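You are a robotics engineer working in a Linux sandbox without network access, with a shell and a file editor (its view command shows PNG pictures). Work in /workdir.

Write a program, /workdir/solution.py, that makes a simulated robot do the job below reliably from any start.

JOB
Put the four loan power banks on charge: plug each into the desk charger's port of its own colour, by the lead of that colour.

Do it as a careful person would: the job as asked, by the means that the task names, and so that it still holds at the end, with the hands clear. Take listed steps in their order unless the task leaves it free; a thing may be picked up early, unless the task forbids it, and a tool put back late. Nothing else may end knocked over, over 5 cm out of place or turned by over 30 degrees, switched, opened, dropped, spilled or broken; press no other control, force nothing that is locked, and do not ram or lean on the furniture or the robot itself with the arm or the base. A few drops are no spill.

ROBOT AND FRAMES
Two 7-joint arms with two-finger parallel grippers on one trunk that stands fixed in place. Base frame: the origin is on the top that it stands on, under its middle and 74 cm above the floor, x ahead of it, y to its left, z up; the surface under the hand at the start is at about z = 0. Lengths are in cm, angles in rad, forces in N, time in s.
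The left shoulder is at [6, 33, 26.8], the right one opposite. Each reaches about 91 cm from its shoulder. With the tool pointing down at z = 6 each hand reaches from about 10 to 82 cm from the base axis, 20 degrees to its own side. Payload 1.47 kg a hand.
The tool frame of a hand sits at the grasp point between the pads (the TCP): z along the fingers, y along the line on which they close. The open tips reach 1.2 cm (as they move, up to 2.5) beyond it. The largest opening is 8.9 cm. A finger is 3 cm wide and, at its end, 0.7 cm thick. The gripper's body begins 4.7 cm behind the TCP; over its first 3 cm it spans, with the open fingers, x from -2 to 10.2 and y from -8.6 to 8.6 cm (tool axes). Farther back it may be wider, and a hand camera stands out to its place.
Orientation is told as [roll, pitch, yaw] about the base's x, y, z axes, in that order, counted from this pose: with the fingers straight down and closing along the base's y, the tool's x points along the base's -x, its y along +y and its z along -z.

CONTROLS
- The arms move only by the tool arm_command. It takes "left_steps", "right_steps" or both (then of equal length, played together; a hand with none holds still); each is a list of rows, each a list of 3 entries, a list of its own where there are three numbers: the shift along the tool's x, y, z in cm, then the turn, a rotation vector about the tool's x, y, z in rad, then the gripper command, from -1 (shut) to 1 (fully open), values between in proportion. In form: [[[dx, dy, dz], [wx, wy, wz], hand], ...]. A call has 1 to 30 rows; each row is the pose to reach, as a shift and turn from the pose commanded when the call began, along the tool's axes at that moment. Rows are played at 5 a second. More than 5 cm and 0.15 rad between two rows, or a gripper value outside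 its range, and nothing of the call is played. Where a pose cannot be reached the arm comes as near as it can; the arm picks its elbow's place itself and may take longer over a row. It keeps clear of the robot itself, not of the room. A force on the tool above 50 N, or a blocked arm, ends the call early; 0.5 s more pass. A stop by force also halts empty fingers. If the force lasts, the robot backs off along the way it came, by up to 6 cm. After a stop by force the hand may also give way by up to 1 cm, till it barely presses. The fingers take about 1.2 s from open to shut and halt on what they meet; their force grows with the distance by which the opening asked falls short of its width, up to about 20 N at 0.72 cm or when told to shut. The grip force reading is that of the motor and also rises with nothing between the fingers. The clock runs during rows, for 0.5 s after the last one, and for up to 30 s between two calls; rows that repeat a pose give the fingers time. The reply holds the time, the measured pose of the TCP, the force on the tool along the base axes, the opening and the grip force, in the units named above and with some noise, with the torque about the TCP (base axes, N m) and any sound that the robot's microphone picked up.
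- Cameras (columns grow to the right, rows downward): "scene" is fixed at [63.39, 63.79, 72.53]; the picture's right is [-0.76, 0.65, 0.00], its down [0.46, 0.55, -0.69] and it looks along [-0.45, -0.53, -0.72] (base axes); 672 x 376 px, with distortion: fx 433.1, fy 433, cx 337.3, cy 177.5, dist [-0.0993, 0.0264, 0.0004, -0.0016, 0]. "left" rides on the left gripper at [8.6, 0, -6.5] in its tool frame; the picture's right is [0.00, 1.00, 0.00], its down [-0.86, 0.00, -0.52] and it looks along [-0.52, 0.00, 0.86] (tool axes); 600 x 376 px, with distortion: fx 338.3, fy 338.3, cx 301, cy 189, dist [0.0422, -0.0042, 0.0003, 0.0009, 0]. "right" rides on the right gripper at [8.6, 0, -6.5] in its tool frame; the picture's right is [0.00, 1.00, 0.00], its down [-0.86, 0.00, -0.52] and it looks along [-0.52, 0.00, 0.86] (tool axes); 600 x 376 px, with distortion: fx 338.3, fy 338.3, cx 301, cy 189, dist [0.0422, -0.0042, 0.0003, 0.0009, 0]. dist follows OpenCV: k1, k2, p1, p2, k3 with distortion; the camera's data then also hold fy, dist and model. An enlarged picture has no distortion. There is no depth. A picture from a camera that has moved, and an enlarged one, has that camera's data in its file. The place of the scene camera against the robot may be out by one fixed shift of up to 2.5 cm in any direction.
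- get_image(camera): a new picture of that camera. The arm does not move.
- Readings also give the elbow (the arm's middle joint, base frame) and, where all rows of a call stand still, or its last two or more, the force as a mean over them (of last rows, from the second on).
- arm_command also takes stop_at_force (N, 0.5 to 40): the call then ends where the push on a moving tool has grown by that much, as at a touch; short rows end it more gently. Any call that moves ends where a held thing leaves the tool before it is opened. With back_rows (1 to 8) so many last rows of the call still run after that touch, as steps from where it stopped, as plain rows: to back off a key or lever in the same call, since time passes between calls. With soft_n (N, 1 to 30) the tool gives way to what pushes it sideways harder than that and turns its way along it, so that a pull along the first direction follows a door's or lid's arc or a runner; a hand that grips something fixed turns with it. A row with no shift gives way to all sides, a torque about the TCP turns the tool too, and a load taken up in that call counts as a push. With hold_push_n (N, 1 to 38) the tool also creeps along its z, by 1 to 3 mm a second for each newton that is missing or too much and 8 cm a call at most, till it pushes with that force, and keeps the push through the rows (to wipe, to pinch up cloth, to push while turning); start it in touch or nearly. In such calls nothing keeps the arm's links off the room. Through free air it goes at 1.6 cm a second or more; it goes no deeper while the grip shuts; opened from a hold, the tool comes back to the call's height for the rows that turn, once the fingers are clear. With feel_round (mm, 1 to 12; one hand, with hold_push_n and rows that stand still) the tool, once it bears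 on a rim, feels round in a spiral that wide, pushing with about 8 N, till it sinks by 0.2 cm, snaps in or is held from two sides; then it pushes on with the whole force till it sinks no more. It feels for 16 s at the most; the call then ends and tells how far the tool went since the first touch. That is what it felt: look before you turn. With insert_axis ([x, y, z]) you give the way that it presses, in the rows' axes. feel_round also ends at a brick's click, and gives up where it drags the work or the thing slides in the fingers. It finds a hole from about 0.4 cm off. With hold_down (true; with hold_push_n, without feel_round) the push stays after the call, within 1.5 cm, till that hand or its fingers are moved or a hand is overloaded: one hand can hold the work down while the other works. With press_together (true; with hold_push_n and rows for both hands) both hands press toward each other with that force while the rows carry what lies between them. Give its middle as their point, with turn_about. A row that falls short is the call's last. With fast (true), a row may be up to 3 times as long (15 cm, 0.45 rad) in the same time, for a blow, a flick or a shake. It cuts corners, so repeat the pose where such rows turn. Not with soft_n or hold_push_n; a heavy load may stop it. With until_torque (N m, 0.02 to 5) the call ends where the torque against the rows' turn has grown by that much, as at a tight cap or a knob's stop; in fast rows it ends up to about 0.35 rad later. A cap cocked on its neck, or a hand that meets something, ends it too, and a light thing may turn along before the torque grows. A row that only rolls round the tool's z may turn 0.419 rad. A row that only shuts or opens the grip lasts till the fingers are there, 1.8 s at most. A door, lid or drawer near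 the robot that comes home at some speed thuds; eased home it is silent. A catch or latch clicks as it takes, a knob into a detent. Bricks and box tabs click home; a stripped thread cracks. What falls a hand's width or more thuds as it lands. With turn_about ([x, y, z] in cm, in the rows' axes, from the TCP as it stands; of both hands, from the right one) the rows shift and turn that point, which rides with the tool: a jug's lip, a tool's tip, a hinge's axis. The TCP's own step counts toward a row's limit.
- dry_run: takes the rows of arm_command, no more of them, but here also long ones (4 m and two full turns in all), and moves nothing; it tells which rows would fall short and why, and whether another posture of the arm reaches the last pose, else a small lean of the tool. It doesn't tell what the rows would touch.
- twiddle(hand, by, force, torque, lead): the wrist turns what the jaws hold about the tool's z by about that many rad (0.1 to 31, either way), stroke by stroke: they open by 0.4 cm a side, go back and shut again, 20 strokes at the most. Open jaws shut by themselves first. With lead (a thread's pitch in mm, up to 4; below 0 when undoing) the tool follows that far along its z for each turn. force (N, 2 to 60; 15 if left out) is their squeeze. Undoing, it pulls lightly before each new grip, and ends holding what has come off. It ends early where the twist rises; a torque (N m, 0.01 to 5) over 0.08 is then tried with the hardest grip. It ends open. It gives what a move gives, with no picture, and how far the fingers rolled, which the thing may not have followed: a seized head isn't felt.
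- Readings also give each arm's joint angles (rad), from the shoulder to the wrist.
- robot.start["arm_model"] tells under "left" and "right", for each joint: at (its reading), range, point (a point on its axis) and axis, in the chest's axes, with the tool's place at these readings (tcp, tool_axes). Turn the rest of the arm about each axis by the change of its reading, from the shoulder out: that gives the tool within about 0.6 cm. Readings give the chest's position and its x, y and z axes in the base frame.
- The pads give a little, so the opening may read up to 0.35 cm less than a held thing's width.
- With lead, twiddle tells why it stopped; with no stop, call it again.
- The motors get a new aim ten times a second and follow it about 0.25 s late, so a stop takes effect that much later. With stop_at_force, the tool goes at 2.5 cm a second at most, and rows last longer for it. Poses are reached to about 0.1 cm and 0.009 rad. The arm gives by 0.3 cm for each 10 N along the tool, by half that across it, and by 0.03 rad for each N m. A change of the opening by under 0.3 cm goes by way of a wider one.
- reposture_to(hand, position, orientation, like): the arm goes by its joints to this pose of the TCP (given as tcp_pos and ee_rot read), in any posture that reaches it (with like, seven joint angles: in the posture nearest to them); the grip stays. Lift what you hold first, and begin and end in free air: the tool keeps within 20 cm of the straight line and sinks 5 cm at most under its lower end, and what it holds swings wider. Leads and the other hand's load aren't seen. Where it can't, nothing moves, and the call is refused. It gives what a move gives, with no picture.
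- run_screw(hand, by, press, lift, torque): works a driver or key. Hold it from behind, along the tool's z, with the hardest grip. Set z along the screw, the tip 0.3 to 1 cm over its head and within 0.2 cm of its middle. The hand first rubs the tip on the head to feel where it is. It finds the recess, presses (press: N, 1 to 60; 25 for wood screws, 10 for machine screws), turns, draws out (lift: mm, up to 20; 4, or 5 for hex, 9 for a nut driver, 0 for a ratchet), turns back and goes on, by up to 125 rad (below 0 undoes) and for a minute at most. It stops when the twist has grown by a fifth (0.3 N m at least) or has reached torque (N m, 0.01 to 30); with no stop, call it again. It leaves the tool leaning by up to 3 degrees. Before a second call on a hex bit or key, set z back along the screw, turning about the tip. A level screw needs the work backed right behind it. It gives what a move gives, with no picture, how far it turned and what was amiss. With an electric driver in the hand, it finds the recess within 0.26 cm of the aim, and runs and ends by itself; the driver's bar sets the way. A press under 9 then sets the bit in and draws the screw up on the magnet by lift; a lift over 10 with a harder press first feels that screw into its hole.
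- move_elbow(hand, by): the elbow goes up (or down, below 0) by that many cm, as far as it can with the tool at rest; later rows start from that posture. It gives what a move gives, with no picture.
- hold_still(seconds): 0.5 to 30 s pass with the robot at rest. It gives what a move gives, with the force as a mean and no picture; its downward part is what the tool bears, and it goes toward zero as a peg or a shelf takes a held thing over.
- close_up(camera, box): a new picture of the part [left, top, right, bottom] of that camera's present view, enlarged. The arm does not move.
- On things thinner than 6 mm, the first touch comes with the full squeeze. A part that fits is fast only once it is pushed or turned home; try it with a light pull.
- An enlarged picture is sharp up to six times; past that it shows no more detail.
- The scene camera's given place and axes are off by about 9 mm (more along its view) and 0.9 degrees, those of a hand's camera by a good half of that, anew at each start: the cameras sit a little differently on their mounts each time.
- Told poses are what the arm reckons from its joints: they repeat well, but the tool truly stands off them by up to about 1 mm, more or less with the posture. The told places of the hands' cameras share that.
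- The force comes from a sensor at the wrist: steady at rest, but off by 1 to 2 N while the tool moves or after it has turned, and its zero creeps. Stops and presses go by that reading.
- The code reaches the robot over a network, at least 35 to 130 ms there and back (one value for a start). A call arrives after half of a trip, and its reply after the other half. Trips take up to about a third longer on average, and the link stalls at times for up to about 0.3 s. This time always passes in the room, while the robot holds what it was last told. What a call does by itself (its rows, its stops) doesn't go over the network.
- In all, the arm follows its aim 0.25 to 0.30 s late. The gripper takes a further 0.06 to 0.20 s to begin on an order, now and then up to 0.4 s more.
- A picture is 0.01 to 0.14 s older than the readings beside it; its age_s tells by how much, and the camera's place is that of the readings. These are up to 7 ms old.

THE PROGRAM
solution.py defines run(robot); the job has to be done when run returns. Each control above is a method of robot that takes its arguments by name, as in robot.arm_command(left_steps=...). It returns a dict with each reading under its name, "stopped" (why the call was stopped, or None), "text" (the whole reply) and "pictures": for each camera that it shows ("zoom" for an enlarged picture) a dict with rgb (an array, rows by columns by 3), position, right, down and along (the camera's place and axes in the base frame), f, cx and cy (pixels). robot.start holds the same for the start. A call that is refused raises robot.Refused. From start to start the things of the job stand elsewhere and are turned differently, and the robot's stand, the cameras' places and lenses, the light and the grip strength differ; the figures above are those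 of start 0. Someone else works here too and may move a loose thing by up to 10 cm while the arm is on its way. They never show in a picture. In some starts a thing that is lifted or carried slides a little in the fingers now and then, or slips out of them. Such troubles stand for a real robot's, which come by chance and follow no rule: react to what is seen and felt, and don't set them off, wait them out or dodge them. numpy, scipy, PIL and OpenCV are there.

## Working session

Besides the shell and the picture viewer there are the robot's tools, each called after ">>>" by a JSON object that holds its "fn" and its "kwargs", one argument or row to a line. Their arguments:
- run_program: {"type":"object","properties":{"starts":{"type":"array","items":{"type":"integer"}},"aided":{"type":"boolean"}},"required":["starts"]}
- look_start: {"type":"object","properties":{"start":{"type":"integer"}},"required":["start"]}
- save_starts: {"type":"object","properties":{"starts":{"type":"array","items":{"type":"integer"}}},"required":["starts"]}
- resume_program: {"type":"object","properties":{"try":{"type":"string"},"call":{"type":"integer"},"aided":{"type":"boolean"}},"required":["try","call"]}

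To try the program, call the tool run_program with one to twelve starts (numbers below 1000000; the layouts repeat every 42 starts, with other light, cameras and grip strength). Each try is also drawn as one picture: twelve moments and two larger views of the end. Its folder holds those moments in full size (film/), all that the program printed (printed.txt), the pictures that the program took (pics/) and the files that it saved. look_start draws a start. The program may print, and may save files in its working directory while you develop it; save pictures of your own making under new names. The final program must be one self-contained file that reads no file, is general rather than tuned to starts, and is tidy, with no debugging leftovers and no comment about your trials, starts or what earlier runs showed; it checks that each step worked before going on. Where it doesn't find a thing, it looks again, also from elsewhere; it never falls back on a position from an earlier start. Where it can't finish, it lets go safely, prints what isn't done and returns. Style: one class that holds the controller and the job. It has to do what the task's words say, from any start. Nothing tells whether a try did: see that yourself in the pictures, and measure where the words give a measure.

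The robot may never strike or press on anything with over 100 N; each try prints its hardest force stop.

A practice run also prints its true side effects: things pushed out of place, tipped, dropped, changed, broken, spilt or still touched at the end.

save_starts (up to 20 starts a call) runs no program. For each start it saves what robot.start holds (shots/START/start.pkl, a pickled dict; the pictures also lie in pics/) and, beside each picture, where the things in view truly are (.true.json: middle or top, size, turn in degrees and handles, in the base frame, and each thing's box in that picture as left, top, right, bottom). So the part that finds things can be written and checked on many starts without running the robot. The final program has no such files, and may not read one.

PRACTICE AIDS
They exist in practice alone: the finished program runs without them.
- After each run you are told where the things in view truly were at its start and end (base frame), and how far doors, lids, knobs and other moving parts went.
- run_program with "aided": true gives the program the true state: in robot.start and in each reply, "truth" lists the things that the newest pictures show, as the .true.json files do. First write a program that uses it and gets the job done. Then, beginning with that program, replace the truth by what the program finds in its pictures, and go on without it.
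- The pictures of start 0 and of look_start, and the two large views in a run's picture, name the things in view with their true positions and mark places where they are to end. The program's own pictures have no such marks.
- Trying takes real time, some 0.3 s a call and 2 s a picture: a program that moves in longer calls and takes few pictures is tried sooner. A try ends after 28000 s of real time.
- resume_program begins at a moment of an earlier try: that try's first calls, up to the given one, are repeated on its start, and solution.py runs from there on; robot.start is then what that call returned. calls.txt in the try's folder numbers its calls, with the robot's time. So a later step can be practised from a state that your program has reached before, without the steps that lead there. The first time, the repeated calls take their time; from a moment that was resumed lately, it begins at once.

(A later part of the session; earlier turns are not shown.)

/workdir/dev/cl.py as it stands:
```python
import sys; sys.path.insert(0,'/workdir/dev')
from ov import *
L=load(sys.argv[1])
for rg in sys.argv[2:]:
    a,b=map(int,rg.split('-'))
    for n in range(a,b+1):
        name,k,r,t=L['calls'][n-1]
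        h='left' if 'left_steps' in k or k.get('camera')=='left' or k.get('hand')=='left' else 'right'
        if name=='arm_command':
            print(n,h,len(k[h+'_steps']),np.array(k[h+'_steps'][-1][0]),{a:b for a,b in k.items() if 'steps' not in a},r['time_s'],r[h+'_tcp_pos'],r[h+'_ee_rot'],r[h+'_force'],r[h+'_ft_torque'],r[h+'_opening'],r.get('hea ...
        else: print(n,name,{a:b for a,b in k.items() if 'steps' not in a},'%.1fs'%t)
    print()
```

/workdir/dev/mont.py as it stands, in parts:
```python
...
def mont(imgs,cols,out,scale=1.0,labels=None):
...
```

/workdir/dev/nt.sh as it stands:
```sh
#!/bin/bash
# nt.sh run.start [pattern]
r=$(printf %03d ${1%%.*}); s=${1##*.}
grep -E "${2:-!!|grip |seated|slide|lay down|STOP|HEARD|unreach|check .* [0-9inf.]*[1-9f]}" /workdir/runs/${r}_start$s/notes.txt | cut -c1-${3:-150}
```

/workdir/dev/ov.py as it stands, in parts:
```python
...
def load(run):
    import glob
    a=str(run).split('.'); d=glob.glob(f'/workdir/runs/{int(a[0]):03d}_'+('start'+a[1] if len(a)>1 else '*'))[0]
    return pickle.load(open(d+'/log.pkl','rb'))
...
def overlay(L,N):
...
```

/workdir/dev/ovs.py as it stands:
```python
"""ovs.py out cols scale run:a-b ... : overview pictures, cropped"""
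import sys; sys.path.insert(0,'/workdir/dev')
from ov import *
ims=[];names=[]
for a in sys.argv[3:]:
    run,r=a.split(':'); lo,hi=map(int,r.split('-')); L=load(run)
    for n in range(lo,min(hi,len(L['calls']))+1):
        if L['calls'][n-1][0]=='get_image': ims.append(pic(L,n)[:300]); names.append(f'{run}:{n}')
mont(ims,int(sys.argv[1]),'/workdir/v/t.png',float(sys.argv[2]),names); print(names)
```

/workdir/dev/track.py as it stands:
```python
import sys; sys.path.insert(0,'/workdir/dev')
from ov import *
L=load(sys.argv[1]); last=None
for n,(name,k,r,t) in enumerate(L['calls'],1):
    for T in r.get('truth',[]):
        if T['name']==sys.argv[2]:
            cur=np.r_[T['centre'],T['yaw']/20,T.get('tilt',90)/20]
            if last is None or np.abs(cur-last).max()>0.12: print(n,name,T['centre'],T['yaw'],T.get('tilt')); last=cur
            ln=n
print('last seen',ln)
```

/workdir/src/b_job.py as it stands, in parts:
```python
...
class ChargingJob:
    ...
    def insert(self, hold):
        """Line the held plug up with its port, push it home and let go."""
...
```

>>> {"fn": "run_program", "kwargs": {
  "starts": [48,54,59,60,61,62,65,67,68,69,72,74],
  "aided": true
}}

```text
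start 48: the program ran to its end; ended at 397 s after 324 calls; force stops 0; side effects: none; picture: runs/022_start48/film.png
truly, at the start (base frame, cm): blue charging lead middle [27.5, 49.9, 0.2]; wide blue plug middle [39.4, 49.5, 0.5], turned -107.0 degrees; small blue plug middle [37.5, 43.8, 0.4], turned -107.0 degrees; red charging lead middle [18.3, 4.6, 0.2]; wide red plug middle [21.1, 16.3, 0.5], turned -28.0 degrees; small red plug middle [26.3, 13.3, 0.4], turned -28.0 degrees; yellow charging lead middle [33.9, -0.9, 0.2]; wide yellow plug middle [29.5, -12.0, 0.5], turned 144.0 degrees; small yellow plug middle [24.8, -8.3, 0.4], turned 144.0 degrees; green charging lead middle [22.3, -33.0, 0.2]; wide green plug middle [34.3, -33.8, 0.5], turned -108.0 degrees; small green plug middle [32.2, -39.4, 0.4], turned -108.0 degrees
truly, at the end (base frame, cm): blue charging lead middle [34.7, -8.7, 4.0]; wide blue plug middle [41.8, -0.1, 4.2], turned -90.0 degrees; small blue plug middle [41.6, -9.5, 4.2], turned 90.0 degrees; red charging lead middle [34.9, 16.7, 3.7]; wide red plug middle [41.8, 6.7, 4.2], turned -90.0 degrees; small red plug middle [41.6, 28.5, 4.2], turned -90.0 degrees; yellow charging lead middle [33.7, 15.1, 3.9]; wide yellow plug middle [41.8, 10.1, 4.2], turned -90.0 degrees; small yellow plug middle [41.6, 19.5, 4.2], turned -90.0 degrees; green charging lead middle [35.0, -3.2, 2.7]; wide green plug middle [41.7, 3.3, 4.2], turned -90.0 degrees; small green plug middle [41.6, -18.5, 4.2], turned -90.0 degrees
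seated 8 real 621 cpu 19

start 54: the program ran to its end; ended at 481 s after 383 calls; force stops 0; side effects: none; picture: runs/022_start54/film.png
truly, at the start (base frame, cm): blue charging lead middle [36.6, 41.2, 0.2]; wide blue plug middle [46.5, 47.9, 0.5], turned -70.0 degrees; small blue plug middle [48.4, 42.2, 0.4], turned -70.0 degrees; red charging lead middle [31.9, 6.2, 0.3]; wide red plug middle [22.8, 14.0, 0.5], turned 35.0 degrees; small red plug middle [27.8, 17.3, 0.4], turned 35.0 degrees; yellow charging lead middle [35.0, -2.5, 0.3]; wide yellow plug middle [30.4, -13.5, 0.5], turned 143.0 degrees; green charging lead middle [30.0, -47.6, 0.2]; wide green plug middle [40.0, -41.0, 0.5], turned -71.0 degrees; small green plug middle [41.7, -46.7, 0.4], turned -71.0 degrees
truly, at the end (base frame, cm): blue charging lead middle [34.9, -14.0, 4.0]; wide blue plug middle [41.8, -5.1, 4.2], turned -90.0 degrees; small blue plug middle [41.6, -14.6, 4.2], turned 90.0 degrees; red charging lead middle [35.2, 9.8, 1.9]; wide red plug middle [41.8, 1.7, 4.2], turned -90.0 degrees; small red plug middle [41.6, 23.5, 4.2], turned -90.0 degrees; yellow charging lead middle [32.0, 10.0, 2.4]; wide yellow plug middle [41.8, 5.1, 4.2], turned -90.0 degrees; small yellow plug middle [41.6, 14.5, 4.2], turned -90.0 degrees; green charging lead middle [37.5, -12.2, 2.3]; wide green plug middle [41.8, -1.7, 4.2], turned -90.0 degrees; small green plug middle [41.6, -23.5, 4.2], turned -90.0 degrees
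seated 8 real 720 cpu 23

start 59: the program ran to its end; ended at 417 s after 338 calls; force stops 0; side effects: none; picture: runs/022_start59/film.png
truly, at the start (base frame, cm): blue charging lead middle [36.3, 44.5, 0.2]; wide blue plug middle [48.3, 43.3, 0.5], turned -110.0 degrees; small blue plug middle [46.0, 37.8, 0.4], turned -110.0 degrees; red charging lead middle [23.8, 11.3, 0.2]; wide red plug middle [27.6, 22.7, 0.5], turned -33.0 degrees; small red plug middle [32.5, 19.3, 0.4], turned -33.0 degrees; yellow charging lead middle [29.8, -9.5, 0.2]; wide yellow plug middle [26.3, -21.0, 0.5], turned 148.0 degrees; small yellow plug middle [21.2, -17.7, 0.4], turned 148.0 degrees; green charging lead middle [26.5, -38.4, 0.2]; wide green plug middle [38.3, -40.5, 0.5], turned -115.0 degrees; small green plug middle [35.7, -45.9, 0.4], turned -115.0 degrees
truly, at the end (base frame, cm): blue charging lead middle [30.4, -9.9, 1.8]; wide blue plug middle [41.8, -5.1, 4.2], turned -90.0 degrees; small blue plug middle [41.6, -14.5, 4.2], turned -90.0 degrees; red charging lead middle [32.6, 10.8, 3.4]; wide red plug middle [41.8, 1.7, 4.2], turned -90.0 degrees; small red plug middle [41.6, 23.5, 4.2], turned -90.0 degrees; yellow charging lead middle [32.4, 11.2, 2.1]; wide yellow plug middle [41.8, 5.1, 4.2], turned -90.0 degrees; small yellow plug middle [41.6, 14.5, 4.2], turned -90.0 degrees; green charging lead middle [37.5, -10.1, 2.5]; wide green plug middle [41.8, -1.7, 4.2], turned -90.0 degrees; small green plug middle [41.6, -23.5, 4.2], turned -90.0 degrees
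seated 8 real 612 cpu 18

start 60: the program ran to its end; ended at 379 s after 329 calls; force stops 0; side effects: none; picture: runs/022_start60/film.png
truly, at the start (base frame, cm): blue charging lead middle [27.5, 41.8, 0.2]; wide blue plug middle [35.9, 50.3, 0.5], turned -59.0 degrees; small blue plug middle [38.8, 45.1, 0.4], turned -59.0 degrees; red charging lead middle [26.0, 8.5, 0.3]; wide red plug middle [28.0, 20.4, 0.5], turned -25.0 degrees; small red plug middle [33.3, 17.7, 0.4], turned -25.0 degrees; yellow charging lead middle [29.2, 0.9, 0.3]; wide yellow plug middle [27.1, -11.0, 0.5], turned 154.0 degrees; small yellow plug middle [21.8, -8.2, 0.4], turned 154.0 degrees; green charging lead middle [24.8, -28.3, 0.2]; wide green plug middle [36.5, -25.8, 0.5], turned -93.0 degrees; small green plug middle [36.0, -31.8, 0.4], turned -93.0 degrees
truly, at the end (base frame, cm): blue charging lead middle [30.2, -4.6, 1.8]; wide blue plug middle [41.8, -0.1, 4.2], turned -90.0 degrees; small blue plug middle [41.6, -9.5, 4.2], turned -90.0 degrees; red charging lead middle [35.2, 16.0, 2.2]; wide red plug middle [41.8, 6.7, 4.2], turned -90.0 degrees; small red plug middle [41.6, 28.5, 4.2], turned -90.0 degrees; yellow charging lead middle [31.9, 14.0, 2.4]; wide yellow plug middle [41.8, 10.1, 4.2], turned -90.0 degrees; small yellow plug middle [41.6, 19.5, 4.2], turned -90.0 degrees; green charging lead middle [35.5, -3.0, 2.7]; wide green plug middle [41.8, 3.3, 4.2], turned -90.0 degrees; small green plug middle [41.6, -18.5, 4.2], turned -90.0 degrees
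seated 8 real 607 cpu 19

start 61: the program ran to its end; ended at 632 s after 491 calls; force stops 1, the hardest at 50 N; side effects: none; picture: runs/022_start61/film.png
truly, at the start (base frame, cm): blue charging lead middle [32.1, 57.3, 0.2]; wide blue plug middle [43.8, 54.6, 0.5], turned -118.0 degrees; small blue plug middle [40.9, 49.4, 0.4], turned -118.0 degrees; red charging lead middle [34.1, 19.0, 0.2]; wide red plug middle [31.1, 30.8, 0.5], turned 2.0 degrees; small red plug middle [37.1, 30.3, 0.4], turned -2.0 degrees; yellow charging lead middle [33.6, 7.5, 0.3]; wide yellow plug middle [33.1, -4.2, 0.5], turned 166.0 degrees; small yellow plug middle [27.5, -2.9, 0.4], turned 166.0 degrees; green charging lead middle [35.4, -33.0, 0.2]; wide green plug middle [47.4, -33.5, 0.5], turned -107.0 degrees; small green plug middle [45.5, -39.1, 0.4], turned -107.0 degrees
truly, at the end (base frame, cm): blue charging lead middle [27.3, -7.7, 0.4]; wide blue plug middle [39.6, -2.1, 0.5], turned -84.0 degrees; small blue plug middle [34.0, -7.6, 0.4], turned 84.0 degrees; red charging lead middle [35.4, 21.5, 2.6]; wide red plug middle [41.8, 11.7, 4.2], turned -90.0 degrees; small red plug middle [41.6, 33.5, 4.2], turned -90.0 degrees; yellow charging lead middle [33.7, 23.2, 2.0]; wide yellow plug middle [41.8, 15.1, 4.2], turned -90.0 degrees; small yellow plug middle [41.6, 24.5, 4.2], turned -90.0 degrees; green charging lead middle [40.3, 5.4, 7.0]; wide green plug middle [41.8, 8.3, 4.2], turned 90.0 degrees
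not done: the small green plug is not in its port
not done: the wide blue plug is not in its port
not done: the small blue plug is not in its port
seated 5 real 1034 cpu 24

start 62: the program ran to its end; ended at 444 s after 344 calls; force stops 0; side effects: none; picture: runs/022_start62/film.png
truly, at the start (base frame, cm): blue charging lead middle [21.8, 42.6, 0.2]; wide blue plug middle [33.3, 39.3, 0.5], turned -120.0 degrees; small blue plug middle [30.1, 34.2, 0.4], turned -120.0 degrees; red charging lead middle [31.6, 10.7, 0.2]; wide red plug middle [30.1, 22.6, 0.5], turned -7.0 degrees; small red plug middle [36.0, 21.7, 0.4], turned -7.0 degrees; yellow charging lead middle [28.4, -7.1, 0.2]; wide yellow plug middle [35.6, -16.7, 0.5], turned -157.0 degrees; small yellow plug middle [30.0, -18.8, 0.4], turned -157.0 degrees; green charging lead middle [25.1, -27.9, 0.2]; wide green plug middle [37.5, -28.1, 0.5], turned -123.0 degrees; small green plug middle [34.2, -33.1, 0.4], turned -123.0 degrees
truly, at the end (base frame, cm): blue charging lead middle [35.0, -14.9, 2.8]; wide blue plug middle [41.8, -5.1, 4.2], turned -90.0 degrees; small blue plug middle [41.6, -14.6, 4.2], turned -90.0 degrees; red charging lead middle [34.0, 10.7, 2.5]; wide red plug middle [41.8, 1.7, 4.2], turned -90.0 degrees; small red plug middle [41.6, 23.5, 4.2], turned -90.0 degrees; yellow charging lead middle [32.5, 11.3, 2.1]; wide yellow plug middle [41.8, 5.1, 4.2], turned -90.0 degrees; small yellow plug middle [41.6, 14.5, 4.2], turned -90.0 degrees; green charging lead middle [30.9, -14.2, 1.7]; wide green plug middle [41.8, -1.7, 4.2], turned -90.0 degrees; small green plug middle [41.6, -23.5, 4.2], turned -90.0 degrees
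seated 8 real 664 cpu 18

start 65: the program ran to its end; ended at 454 s after 356 calls; force stops 0; side effects: none; picture: runs/022_start65/film.png
truly, at the start (base frame, cm): blue charging lead middle [24.6, 37.5, 0.2]; wide blue plug middle [36.3, 35.2, 0.5], turned -116.0 degrees; small blue plug middle [33.6, 29.9, 0.4], turned -116.0 degrees; red charging lead middle [32.9, 6.1, 0.2]; wide red plug middle [26.2, 16.0, 0.5], turned 20.0 degrees; small red plug middle [31.9, 17.8, 0.4], turned 20.0 degrees; yellow charging lead middle [36.1, -13.4, 0.2]; wide yellow plug middle [37.4, -26.0, 0.5], turned 157.0 degrees; small yellow plug middle [31.9, -23.5, 0.4], turned 157.0 degrees; green charging lead middle [23.7, -34.8, 0.2]; wide green plug middle [35.6, -33.4, 0.5], turned -98.0 degrees; small green plug middle [34.6, -39.3, 0.4], turned -98.0 degrees
truly, at the end (base frame, cm): blue charging lead middle [34.2, -14.1, 3.7]; wide blue plug middle [41.8, -5.1, 4.2], turned -90.0 degrees; small blue plug middle [41.6, -14.5, 4.2], turned -90.0 degrees; red charging lead middle [33.5, 9.8, 2.7]; wide red plug middle [41.8, 1.7, 4.2], turned -90.0 degrees; small red plug middle [41.6, 23.5, 4.2], turned -90.0 degrees; yellow charging lead middle [32.1, 9.5, 2.1]; wide yellow plug middle [41.8, 5.1, 4.2], turned -90.0 degrees; small yellow plug middle [41.6, 14.5, 4.2], turned -90.0 degrees; green charging lead middle [35.5, -8.0, 2.7]; wide green plug middle [41.8, -1.7, 4.2], turned -90.0 degrees; small green plug middle [41.6, -23.5, 4.2], turned -90.0 degrees
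seated 8 real 662 cpu 19

start 67: the program ran to its end; ended at 390 s after 326 calls; force stops 0; side effects: none; picture: runs/022_start67/film.png
truly, at the start (base frame, cm): blue charging lead middle [29.6, 39.1, 0.2]; wide blue plug middle [39.3, 46.1, 0.5], turned -69.0 degrees; small blue plug middle [41.3, 40.4, 0.4], turned -69.0 degrees; red charging lead middle [26.2, 10.5, 0.3]; wide red plug middle [25.9, 22.5, 0.5], turned -13.0 degrees; small red plug middle [31.7, 20.9, 0.4], turned -13.0 degrees; yellow charging lead middle [31.2, 4.5, 0.3]; wide yellow plug middle [32.2, -7.4, 0.5], turned 170.0 degrees; small yellow plug middle [26.3, -6.2, 0.4], turned 170.0 degrees; green charging lead middle [26.3, -27.5, 0.2]; wide green plug middle [38.0, -30.0, 0.5], turned -117.0 degrees; small green plug middle [35.1, -35.3, 0.4], turned -117.0 degrees
truly, at the end (base frame, cm): blue charging lead middle [33.5, -11.1, 4.3]; wide blue plug middle [41.8, -5.1, 4.2], turned -90.0 degrees; small blue plug middle [41.6, -14.6, 4.2], turned 90.0 degrees; red charging lead middle [34.0, 9.4, 2.5]; wide red plug middle [41.8, 1.7, 4.2], turned -90.0 degrees; small red plug middle [41.6, 23.5, 4.2], turned -90.0 degrees; yellow charging lead middle [33.3, 11.9, 2.1]; wide yellow plug middle [41.8, 5.1, 4.2], turned -90.0 degrees; small yellow plug middle [41.6, 14.5, 4.2], turned -90.0 degrees; green charging lead middle [35.5, -7.9, 3.0]; wide green plug middle [41.8, -1.7, 4.2], turned -90.0 degrees; small green plug middle [41.6, -23.5, 4.2], turned -90.0 degrees
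seated 8 real 582 cpu 18

start 68: the program ran to its end; ended at 500 s after 375 calls; force stops 0; side effects: none; picture: runs/022_start68/film.png
truly, at the start (base frame, cm): blue charging lead middle [32.1, 40.7, 0.2]; wide blue plug middle [43.8, 43.1, 0.5], turned -93.0 degrees; small blue plug middle [43.3, 37.1, 0.4], turned -93.0 degrees; red charging lead middle [26.3, 2.6, 0.2]; wide red plug middle [27.4, 14.5, 0.5], turned -20.0 degrees; small red plug middle [33.0, 12.3, 0.4], turned -20.0 degrees; yellow charging lead middle [31.5, -5.0, 0.2]; wide yellow plug middle [35.0, -13.7, 0.5], turned 160.0 degrees; small yellow plug middle [29.4, -11.5, 0.4], turned 160.0 degrees; green charging lead middle [39.2, -47.5, 0.2]; wide green plug middle [50.6, -43.9, 0.5], turned -88.0 degrees; small green plug middle [50.7, -50.0, 0.4], turned -88.0 degrees
truly, at the end (base frame, cm): blue charging lead middle [30.4, -15.0, 1.8]; wide blue plug middle [41.8, -10.1, 4.2], turned -90.0 degrees; small blue plug middle [41.6, -19.5, 4.2], turned -90.0 degrees; red charging lead middle [35.0, 9.1, 4.0]; wide red plug middle [41.7, -3.3, 4.2], turned -91.0 degrees; small red plug middle [41.6, 18.5, 4.2], turned -90.0 degrees; yellow charging lead middle [37.4, 4.8, 4.1]; wide yellow plug middle [41.8, 0.1, 4.2], turned 90.0 degrees; small yellow plug middle [41.6, 9.5, 4.2], turned -90.0 degrees; green charging lead middle [37.1, -16.8, 2.5]; wide green plug middle [41.8, -6.7, 4.2], turned -90.0 degrees; small green plug middle [41.6, -28.5, 4.2], turned -90.0 degrees
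seated 8 real 748 cpu 20

start 69: the program ran to its end; ended at 482 s after 380 calls; force stops 0; side effects: none; picture: runs/022_start69/film.png
truly, at the start (base frame, cm): blue charging lead middle [29.3, 32.7, 0.2]; wide blue plug middle [39.4, 39.1, 0.5], turned -73.0 degrees; small blue plug middle [41.0, 33.3, 0.4], turned -73.0 degrees; red charging lead middle [36.2, -0.6, 0.2]; wide red plug middle [30.5, 8.7, 0.5], turned 34.0 degrees; small red plug middle [35.6, 11.9, 0.4], turned 34.0 degrees; yellow charging lead middle [27.0, -11.8, 0.2]; wide yellow plug middle [25.2, -23.6, 0.5], turned 157.0 degrees; small yellow plug middle [19.8, -21.1, 0.4], turned 157.0 degrees; green charging lead middle [36.3, -50.6, 0.2]; wide green plug middle [43.5, -41.0, 0.5], turned -52.0 degrees; small green plug middle [47.1, -45.8, 0.4], turned -52.0 degrees
truly, at the end (base frame, cm): blue charging lead middle [34.7, -18.8, 4.1]; wide blue plug middle [41.8, -10.2, 4.2], turned -90.0 degrees; small blue plug middle [41.6, -19.5, 4.2], turned 90.0 degrees; red charging lead middle [34.8, 4.9, 3.3]; wide red plug middle [41.8, -3.3, 4.2], turned -90.0 degrees; small red plug middle [41.6, 18.5, 4.2], turned -90.0 degrees; yellow charging lead middle [32.5, 6.3, 2.1]; wide yellow plug middle [41.8, 0.1, 4.2], turned -90.0 degrees; small yellow plug middle [41.6, 9.5, 4.2], turned -90.0 degrees; green charging lead middle [35.6, -12.7, 2.8]; wide green plug middle [41.8, -6.7, 4.2], turned -90.0 degrees; small green plug middle [41.6, -28.5, 4.2], turned -90.0 degrees
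seated 8 real 706 cpu 23

start 72: the program ran to its end; ended at 571 s after 428 calls; force stops 0; side effects: none; picture: runs/022_start72/film.png
truly, at the start (base frame, cm): blue charging lead middle [42.7, 43.3, 0.2]; wide blue plug middle [54.6, 44.5, 0.5], turned -99.0 degrees; small blue plug middle [53.5, 38.6, 0.4], turned -99.0 degrees; red charging lead middle [25.6, 4.3, 0.3]; wide red plug middle [29.5, 15.7, 0.5], turned -33.0 degrees; small red plug middle [34.5, 12.2, 0.4], turned -33.0 degrees; yellow charging lead middle [32.2, -0.9, 0.3]; wide yellow plug middle [29.0, -12.4, 0.5], turned 150.0 degrees; small yellow plug middle [23.8, -9.3, 0.4], turned 150.0 degrees; green charging lead middle [33.7, -50.7, 0.2]; wide green plug middle [41.7, -41.8, 0.5], turned -56.0 degrees; small green plug middle [44.9, -46.8, 0.4], turned -56.0 degrees
truly, at the end (base frame, cm): blue charging lead middle [34.6, -13.8, 3.9]; wide blue plug middle [41.8, -5.1, 4.2], turned -90.0 degrees; small blue plug middle [41.6, -14.5, 4.2], turned 90.0 degrees; red charging lead middle [34.3, 12.8, 2.5]; wide red plug middle [41.8, 1.7, 4.2], turned -90.0 degrees; small red plug middle [41.6, 23.5, 4.2], turned -90.0 degrees; yellow charging lead middle [32.6, 11.0, 2.2]; wide yellow plug middle [41.8, 5.1, 4.2], turned -90.0 degrees; small yellow plug middle [41.6, 14.5, 4.2], turned -90.0 degrees; green charging lead middle [37.7, -12.0, 2.4]; wide green plug middle [41.8, -1.7, 4.2], turned -90.0 degrees; small green plug middle [41.6, -23.5, 4.2], turned -90.0 degrees
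seated 8 real 867 cpu 24

start 74: the program ran to its end; ended at 557 s after 406 calls; force stops 0; side effects: none; picture: runs/022_start74/film.png
truly, at the start (base frame, cm): blue charging lead middle [27.6, 53.0, 0.2]; wide blue plug middle [38.6, 48.3, 0.5], turned -128.0 degrees; small blue plug middle [34.8, 43.7, 0.4], turned -128.0 degrees; red charging lead middle [15.7, 9.2, 0.3]; wide red plug middle [17.6, 21.0, 0.5], turned -24.0 degrees; small red plug middle [23.1, 18.5, 0.4], turned -23.0 degrees; yellow charging lead middle [14.3, 7.3, 0.3]; wide yellow plug middle [21.7, -2.4, 0.5], turned -160.0 degrees; small yellow plug middle [15.5, -4.0, 0.4], turned -154.0 degrees; green charging lead middle [41.6, -42.9, 0.2]; wide green plug middle [50.9, -35.3, 0.5], turned -65.0 degrees; small green plug middle [53.3, -40.9, 0.4], turned -65.0 degrees
truly, at the end (base frame, cm): blue charging lead middle [35.7, -7.7, 3.3]; wide blue plug middle [41.8, -0.1, 4.2], turned -90.0 degrees; small blue plug middle [41.6, -9.5, 4.2], turned 90.0 degrees; red charging lead middle [35.3, 15.8, 2.1]; wide red plug middle [41.8, 6.7, 4.2], turned -90.0 degrees; small red plug middle [41.6, 28.5, 4.2], turned -90.0 degrees; yellow charging lead middle [32.1, 12.8, 2.5]; wide yellow plug middle [41.8, 10.1, 4.2], turned -90.0 degrees; small yellow plug middle [41.6, 19.5, 4.2], turned -90.0 degrees; green charging lead middle [37.5, -4.4, 1.9]; wide green plug middle [41.8, 3.3, 4.2], turned -90.0 degrees; small green plug middle [41.6, -18.5, 4.2], turned -90.0 degrees
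seated 8 real 840 cpu 25
```

```bash
cd /workdir && python3 dev/story.py 22; python3 dev/track.py 22.61 "small green plug" | tail -32
```

```text
022_start48 397s: rs | rw | yw | ys | gs | gw | 241:bs L x0.8 lean0.07 r0.32 z0.4 o1.28 LAY | bw | bs
022_start54 480s: rs | rw | ys | 163:yw R x0.8 r-0.18 z0.6 o1.6 IN | 188:gs R x0.8 o1.24 LAY | 215:gs R x-1.4 o1.28 LAY | gs | gw | 300:bs L x0.8 r-0.17 z0.4 o1.28 LAY | bw | bs
022_start59 417s: rs | rw | yw | ys | gs | gw | 251:bs L x0.8 o1.28 LAY | bw | bs
022_start60 379s: rs | rw | yw | ys | gs | 214:gw R x-1.4 o1.58 LAY | gw | 275:bs L x0.8 r-0.20 z0.4 o1.3 IN | bw
022_start61 632s: rs | rw | ys | yw | 187:gs R x0.8 r-0.18 z0.2 o1.29 IN | gw | 249:bs L x0.8 o1.29 LAY | bw | 305:bs L x-1.4 lean-0.16 r-0.38 z0.6 o1.29 LAY | 337:bs R x0.8 r-0.20 z0.3 o1.29 IN | 362: <small blue plug: it has come loose> | 369:bs R x0.8 o1.29 <RD pop> | 370: <blue lead: the plug sits badly in the fingers> | 372: <RD pop> | 372:bs R x0.8 LAY | 397: <small green plug: it has come loose> | 404:TUG | 409:bs R x-1.7 o0.2 LAY | 435:TUG | 440:bs R x-2.6 r-0.18 z0.5 o0.0 h0.40 <blue lead: the grip missed: the fingers shut to 0.00 cm> | 464: <P stopped in row 2 (left hand): the force on the tool passed its limit a> | 466:bs L x0.8 o1.19 h0.28 <blue lead: the plug cannot be made out in the fingers> | 467: <RD pop> | 468:bs L x0.8 LAY | 473: <RD thud> | 490: <wide blue plug: it has come loose> | 491: <not done: the small green plug is not in its port> | 491: <not done: the wide blue plug is not in its port> | 491: <not done: the small blue plug is not in its port>
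022_start62 444s: rs | rw | yw | ys(0, -0.15) | gw | gs | 260:bw L x0.8 o1.61 LAY | bw | 318:bs L x0.8 r-0.18 z0.4 o1.23 IN
022_start65 454s: rs | rw | yw | ys | gs | 213:gw R x-1.4 o1.61 LAY | gw | 269:bw L x0.8 o1.61 LAY | bw | 330:bs L x0.8 r-0.15 z0.3 o1.25 IN
022_start67 390s: ys | yw | rs | rw | gs | gw | 243:bs L x0.8 r-0.17 z0.3 o1.27 LAY | bw | bs
022_start68 500s: rs | rw | ys | 157:yw R x0.8 o1.61 <yellow lead: the plug sits badly in the fingers> | 159:yw R x0.8 LAY | 203:yw R x2.0 lean0.27 r0.79 z0.8 o0.92 HAND1.61 IN | gs | gw | 287:bs L x0.8 o1.28 LAY | bw | 349:bs R x0.8 lean0.05 r0.34 z0.4 o1.28 IN
022_start69 482s: rs | rw | yw | ys | 181:gs R x0.8 o1.22 LAY | 208:gs R x-1.4 o1.29 LAY | gs | gw | 293:bs L x0.8 lean0.07 r0.27 z0.4 o1.29 LAY | bw | bs
022_start72 571s: rs | rw | ys | yw | 188:gs R x0.8 o1.25 LAY | gs | gw | 276:bs L x0.8 r-0.16 z0.3 o1.29 LAY | bw | 334:bs L x-1.4 lean0.10 r0.31 z0.5 o1.29 LAY | 365:bs R x0.8 r-0.22 z0.5 o1.25 IN | 390: <small blue plug: it has come loose> | 397:bs R x0.8 o1.29 <RD pop> | bs
022_start74 557s: rs | rw | yw | ys | 189:gs R x0.8 o1.24 LAY | 218:gs L x0.8 r0.10 z0.7 o1.28 IN | gw | 272:bw L x0.8 o1.59 LAY | 299:bs L x-1.4 r0.18 z0.4 o1.28 LAY | bw | 350:bs L x-1.4 o1.4 LAY | bs
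1 reposture_to [45.5, -39.1, 0.4] -107.0 90
182 arm_command [38.6, -13.4, 4.4] -90.0 90
184 arm_command [40.0, -13.5, 4.4] -90.0 91
186 arm_command [40.5, -13.5, 4.3] -90.0 91
187 arm_command [41.6, -13.5, 4.2] -90.0 88
372 arm_command [32.8, -13.2, 0.4] -110.0 90
373 arm_command [33.2, -15.2, 0.7] -109.0 93
374 arm_command [33.2, -15.5, 0.5] -108.0 90
375 arm_command [33.1, -15.6, 0.5] -113.0 90
376 arm_command [33.0, -15.2, 0.4] -143.0 90
408 arm_command [33.2, -14.3, 0.9] -142.0 58
409 arm_command [28.0, -8.6, 0.9] -122.0 58
410 arm_command [27.5, -8.5, 0.4] -124.0 90
412 arm_command [27.5, -8.7, 0.4] -127.0 90
413 arm_command [26.2, -5.7, 0.7] -155.0 71
436 arm_command [25.6, -6.5, 0.4] -162.0 88
440 arm_command [25.6, -6.7, 0.6] -163.0 80
459 arm_command [25.6, -6.6, 0.5] -164.0 86
465 arm_command [26.2, -7.4, 0.9] 166.0 64
467 arm_command [26.7, -8.1, 1.2] 162.0 47
468 arm_command [23.5, -11.0, 1.2] 177.0 42
469 arm_command [21.8, -12.3, 0.8] 168.0 71
470 arm_command [21.3, -12.9, 0.8] 165.0 75
471 arm_command [21.4, -13.2, 1.0] 174.0 62
472 arm_command [28.9, -11.3, 6.5] -152.0 21
473 reposture_to [48.1, 1.3, 6.1] -67.0 111
474 arm_command [48.2, 1.9, 3.9] 9.0 99
last seen 491
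```

```bash
cd /workdir && python3 dev/ovs.py 4 0.55 22.61:150-500
```

```text
['22.61:163', '22.61:192', '22.61:229', '22.61:256', '22.61:286', '22.61:312', '22.61:399', '22.61:401', '22.61:404', '22.61:416', '22.61:432', '22.61:435', '22.61:443']
```

View /workdir/v/t.png

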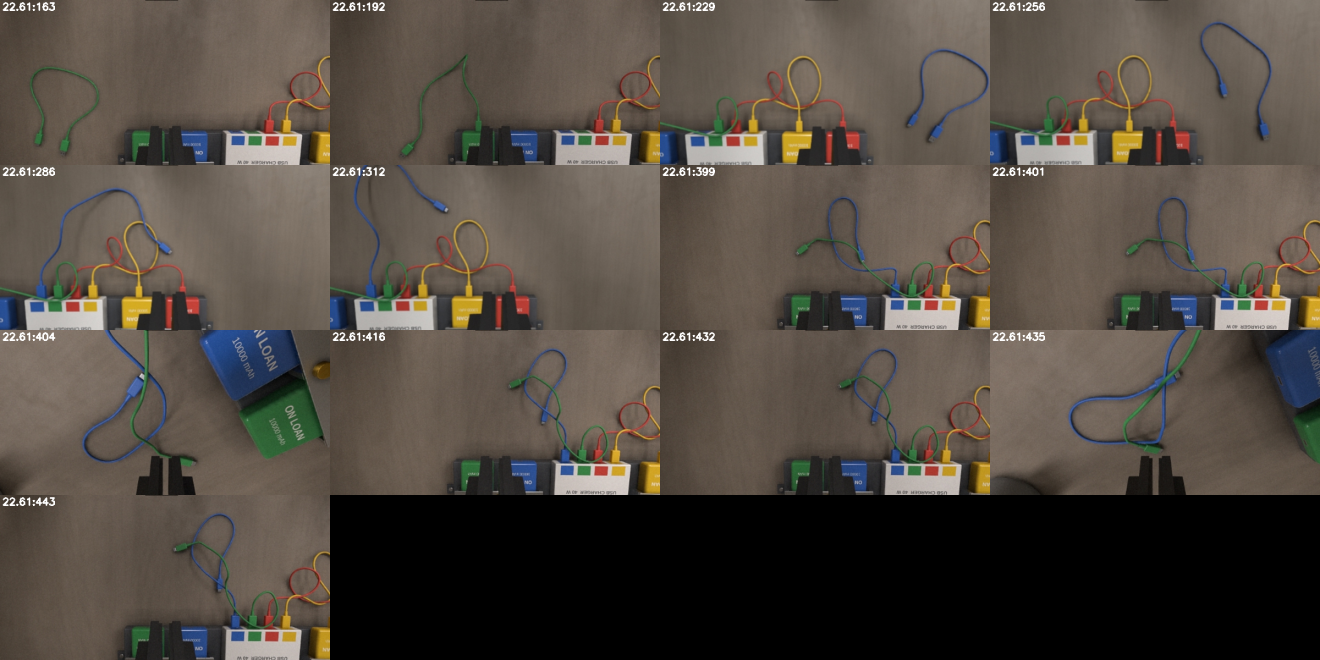

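```bash
cd /workdir && for r in 61 72; do dev/nt.sh 22.$r 'check blue|press|hold blue small|seated blue' | uniq | awk -F'[][ ]' '$2>330'; python3 dev/track.py 22.$r "small blue plug" | awk '$1>330 && $1<410'; done; python3 dev/cl.py 22.61 459-467; dev/nt.sh 22.61 'room|hover|inspect|picked|second' 200| uniq | awk -F'[][ ]' '$2>395'
```

```text
[332 429s] hold blue small [ 0.709  0.062 -2.433 -0.033] [-0.063  0.062 -0.065 -0.052]
[336 435s] press 18 0.58 snap [-1.6, -1.1, -0.1]
[337 438s] press 26 0.742 snap [-2.6, -0.7, -0.4]
[337 438s] seated blue small right (0, 0.07) [ 0.042 -0.007 -0.055]
[362 459s] check blue wide 0.0 [ 0.035 -0.098 -0.089 -0.023  0.   ] 0.025
[362 459s] check blue small 0.0 [ 0.018  0.053  0.003 -0.078 -0.087] 0.047
[370 473s] hold blue small [ 0.889  0.072 -2.214 -0.615] [-0.017  0.072 -0.018 -0.537]
[397 505s] check blue wide 0.0 [ 0.033 -0.102 -0.081 -0.027 -0.004] 0.022
[466 601s] hold blue small None None
[490 629s] check blue wide inf [ 0.457  0.04   0.055  1.083 -0.131] 0.13
331 arm_command [38.6, -4.4, 4.3] 91.0 94
333 arm_command [40.0, -4.4, 4.3] 91.0 91
335 arm_command [40.6, -4.4, 4.3] 90.0 90
336 arm_command [41.4, -4.5, 4.2] 90.0 89
337 arm_command [41.6, -4.5, 4.2] 90.0 90
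338 arm_command [41.5, -4.3, 4.1] 83.0 93
367 arm_command [41.4, -4.4, 4.1] 85.0 96
368 arm_command [41.3, -4.5, 4.2] 89.0 92
369 arm_command [38.1, -4.3, 4.2] 90.0 92
371 arm_command [38.0, -4.4, 6.5] 90.0 92
372 arm_command [32.0, -4.5, 6.6] 90.0 95
373 arm_command [32.0, -4.4, 1.6] 90.0 96
374 arm_command [32.1, -4.4, 0.7] 90.0 96
375 arm_command [32.4, -4.0, 0.5] 91.0 93
376 arm_command [34.5, -1.7, 0.4] 107.0 90
405 arm_command [34.6, -1.5, 0.4] 108.0 90
408 arm_command [35.7, 0.1, 0.4] 119.0 90
409 arm_command [35.1, 0.5, 0.4] 102.0 90
[361 502s] hold blue small [ 0.781 -0.045 -2.27  -0.111] [-0.078 -0.045 -0.086 -0.023]
[365 508s] press 18 0.703 snap [0.1, 0.6, -2.0]
[365 508s] seated blue small right (0, 0.07) [ 0.003 -0.039 -0.105]
[390 528s] check blue wide 0.0 [ 0.035 -0.08  -0.006 -0.016 -0.004] 0.022
[390 528s] check blue small 0.0 [ 0.027 -0.073 -0.052 -0.075  0.   ] 0.028
[398 542s] hold blue small [ 0.83   0.    -2.242 -0.086] [ 0.02   0.     0.022 -0.011]
[402 548s] press 18 0.835 popsnap [-1.3, 0.1, -0.4]
[402 548s] seated blue small right (0, 0.07) [0.135 0.034 0.016]
[427 568s] check blue wide 0.0 [ 0.042 -0.091  0.012 -0.022 -0.005] 0.021
[427 568s] check blue small 0.0 [ 0.025 -0.057  0.026 -0.007 -0.004] 0.035
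333 arm_command [30.1, 18.7, 6.5] 123.0 96
334 arm_command [21.5, 12.5, 6.5] 123.0 96
335 arm_command [21.5, 12.5, 1.5] 123.0 96
336 arm_command [21.5, 12.5, 0.6] 123.0 95
337 arm_command [21.5, 12.7, 0.6] 136.0 96
338 arm_command [21.4, 12.9, 0.6] 144.0 96
360 arm_command [38.7, -14.6, 4.0] 90.0 110
362 arm_command [40.0, -14.5, 4.0] 90.0 108
364 arm_command [40.7, -14.5, 4.1] 90.0 108
365 arm_command [41.6, -14.5, 3.9] 90.0 104
366 arm_command [41.6, -14.5, 4.1] 90.0 95
396 arm_command [41.5, -14.5, 4.2] 90.0 91
397 arm_command [38.2, -14.5, 4.2] 90.0 90
399 arm_command [39.7, -14.6, 4.3] 90.0 90
401 arm_command [40.2, -14.5, 4.4] 90.0 90
402 arm_command [41.6, -14.5, 4.2] 91.0 89
459 left 7 [ 0.025 -0.075 11.5  ] {} 590.0 [32.64, 2.41, 4.51] [0.0, -0.003, 0.014] [0.0, 0.8, 0.6] [-0.11, 0.0, -0.01] 2.45   2.2s
460 left 9 [-0.017  0.007  1.797] {'stop_at_force': 4} 592.5 [32.69, 2.37, 2.97] [0.001, 0.005, 0.007] [0.0, 0.9, 1.9] [-0.04, 0.01, 0.0] 2.45  stopped in row 9 (left hand): the force on the tool changed  5.3s
461 left 2 [0. 0. 0.] {} 594.5 [32.7, 2.35, 2.99] [0.001, 0.005, 0.007] [0.1, 0.0, 0.8] [-0.02, -0.04, 0.01] 1.22   5.6s
462 left 2 [0. 0. 0.] {} 595.8 [32.71, 2.35, 2.96] [-0.001, 0.005, 0.007] [0.3, 0.3, 2.1] [-0.03, -0.01, 0.01] 1.63   3.6s
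463 left 4 [-0.002  0.001  0.248] {'stop_at_force': 3} 597.0 [32.71, 2.35, 2.97] [-0.001, 0.005, 0.007] [0.3, 0.1, 1.9] [0.01, 0.03, 0.0] 1.63  stopped in row 3 (left hand): the force on the tool changed  3.7s
464 left 2 [0. 0. 0.] {} 598.5 [32.69, 2.32, 3.0] [-0.001, 0.005, 0.009] [0.3, 0.1, 0.7] [-0.02, 0.0, -0.01] 1.19  stopped in row 2 (left hand): the force on the tool passed i 4.9s
465 left 9 [-4.596 -6.817 -3.791] {} 600.9 [37.45, -3.17, 6.31] [0.028, -0.011, 0.021] [-1.7, 18.4, 1.2] [0.47, 0.07, 0.36] 1.33   8.0s
466 close_up {'camera': 'left', 'box': [194, 197, 418, 338]} 1.3s
467 left 3 [-0.027  0.07  -2.489] {} 602.3 [37.38, -4.4, 9.27] [-0.002, -0.021, -0.002] [0.3, 0.2, -0.3] [-0.01, 0.02, 0.0] 1.22 pop  4.6s

[400 508s] room [(1, 2, 0), (1, 2, 0), (1, 2, 1), (1, 2, 0)]
[402 512s] hover blue small right [36.054 -5.19   2.62   0.     0.    -2.187] -1.692 False 3.773
[407 518s] picked right [ 0.059  0.093  0.06  -0.005  0.002 -0.004] 0.2
[417 539s] room [(1, 0, 2), (1, 0, 2), (1, 0, 1), (1, 0, 2)]
[419 544s] hover blue small left [32.336  1.414  2.62   0.     0.    -0.115] 0.85 True 0.0
[428 549s] inspect blue small [33.195  1.32   0.516 -0.183  0.013 -0.175] 0.039
[428 549s] room [(1, 2, 0), (1, 2, 0), (1, 2, 2), (1, 2, 0)]
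[433 559s] hover blue small right [30.693 -0.086  2.62   0.     0.    -2.212] -2.623 False 3.197
[438 565s] picked right [ 0.097 -0.014  0.4    0.    -0.002 -0.004] 0.0
[444 574s] room [(1, 2, 2), (1, 2, 2), (0, 2, 2), (1, 1, 2)]
[446 580s] hover blue small left [32.654  2.347  2.62   0.     0.     0.064] 0.85 True 0.0
[455 585s] inspect blue small [33.55   2.445  0.52  -0.104  0.024  0.012] 0.036
[455 585s] room [(1, 2, 1), (1, 2, 1), (0, 2, 2), (1, 2, 0)]
[457 588s] hover blue small left [32.7    2.435  2.72   0.     0.     0.012] 0.85 True 0.0
[461 594s] second bite 0.25 1.22
[464 598s] picked left [-0.01  -0.115  0.28  -0.001  0.005 -0.003] 1.19
```

```bash
cd /workdir && python3 - <<'E'
import sys; sys.path.insert(0,'dev')
from ov import *
ims=[];nm=[]
for r,hi in (('22.61',365),('22.72',392)):
    L=load(r)
    for N in L['notes']:
        if N['args'][:3]==('check','blue','small') and N['n']<hi: ims.append(overlay(L,N)); nm.append(f"{r}:{N['n']}")
    N=[N for N in L['notes'] if N['args'][:3]==('hold','blue','small') and N['n']>hi][0]; ims.append(overlay(L,N)); nm.append(f"{r}:{N['n']}")
mont(ims,3,'v/t.png',0.7,nm)
E
```

```text
(no output)
```

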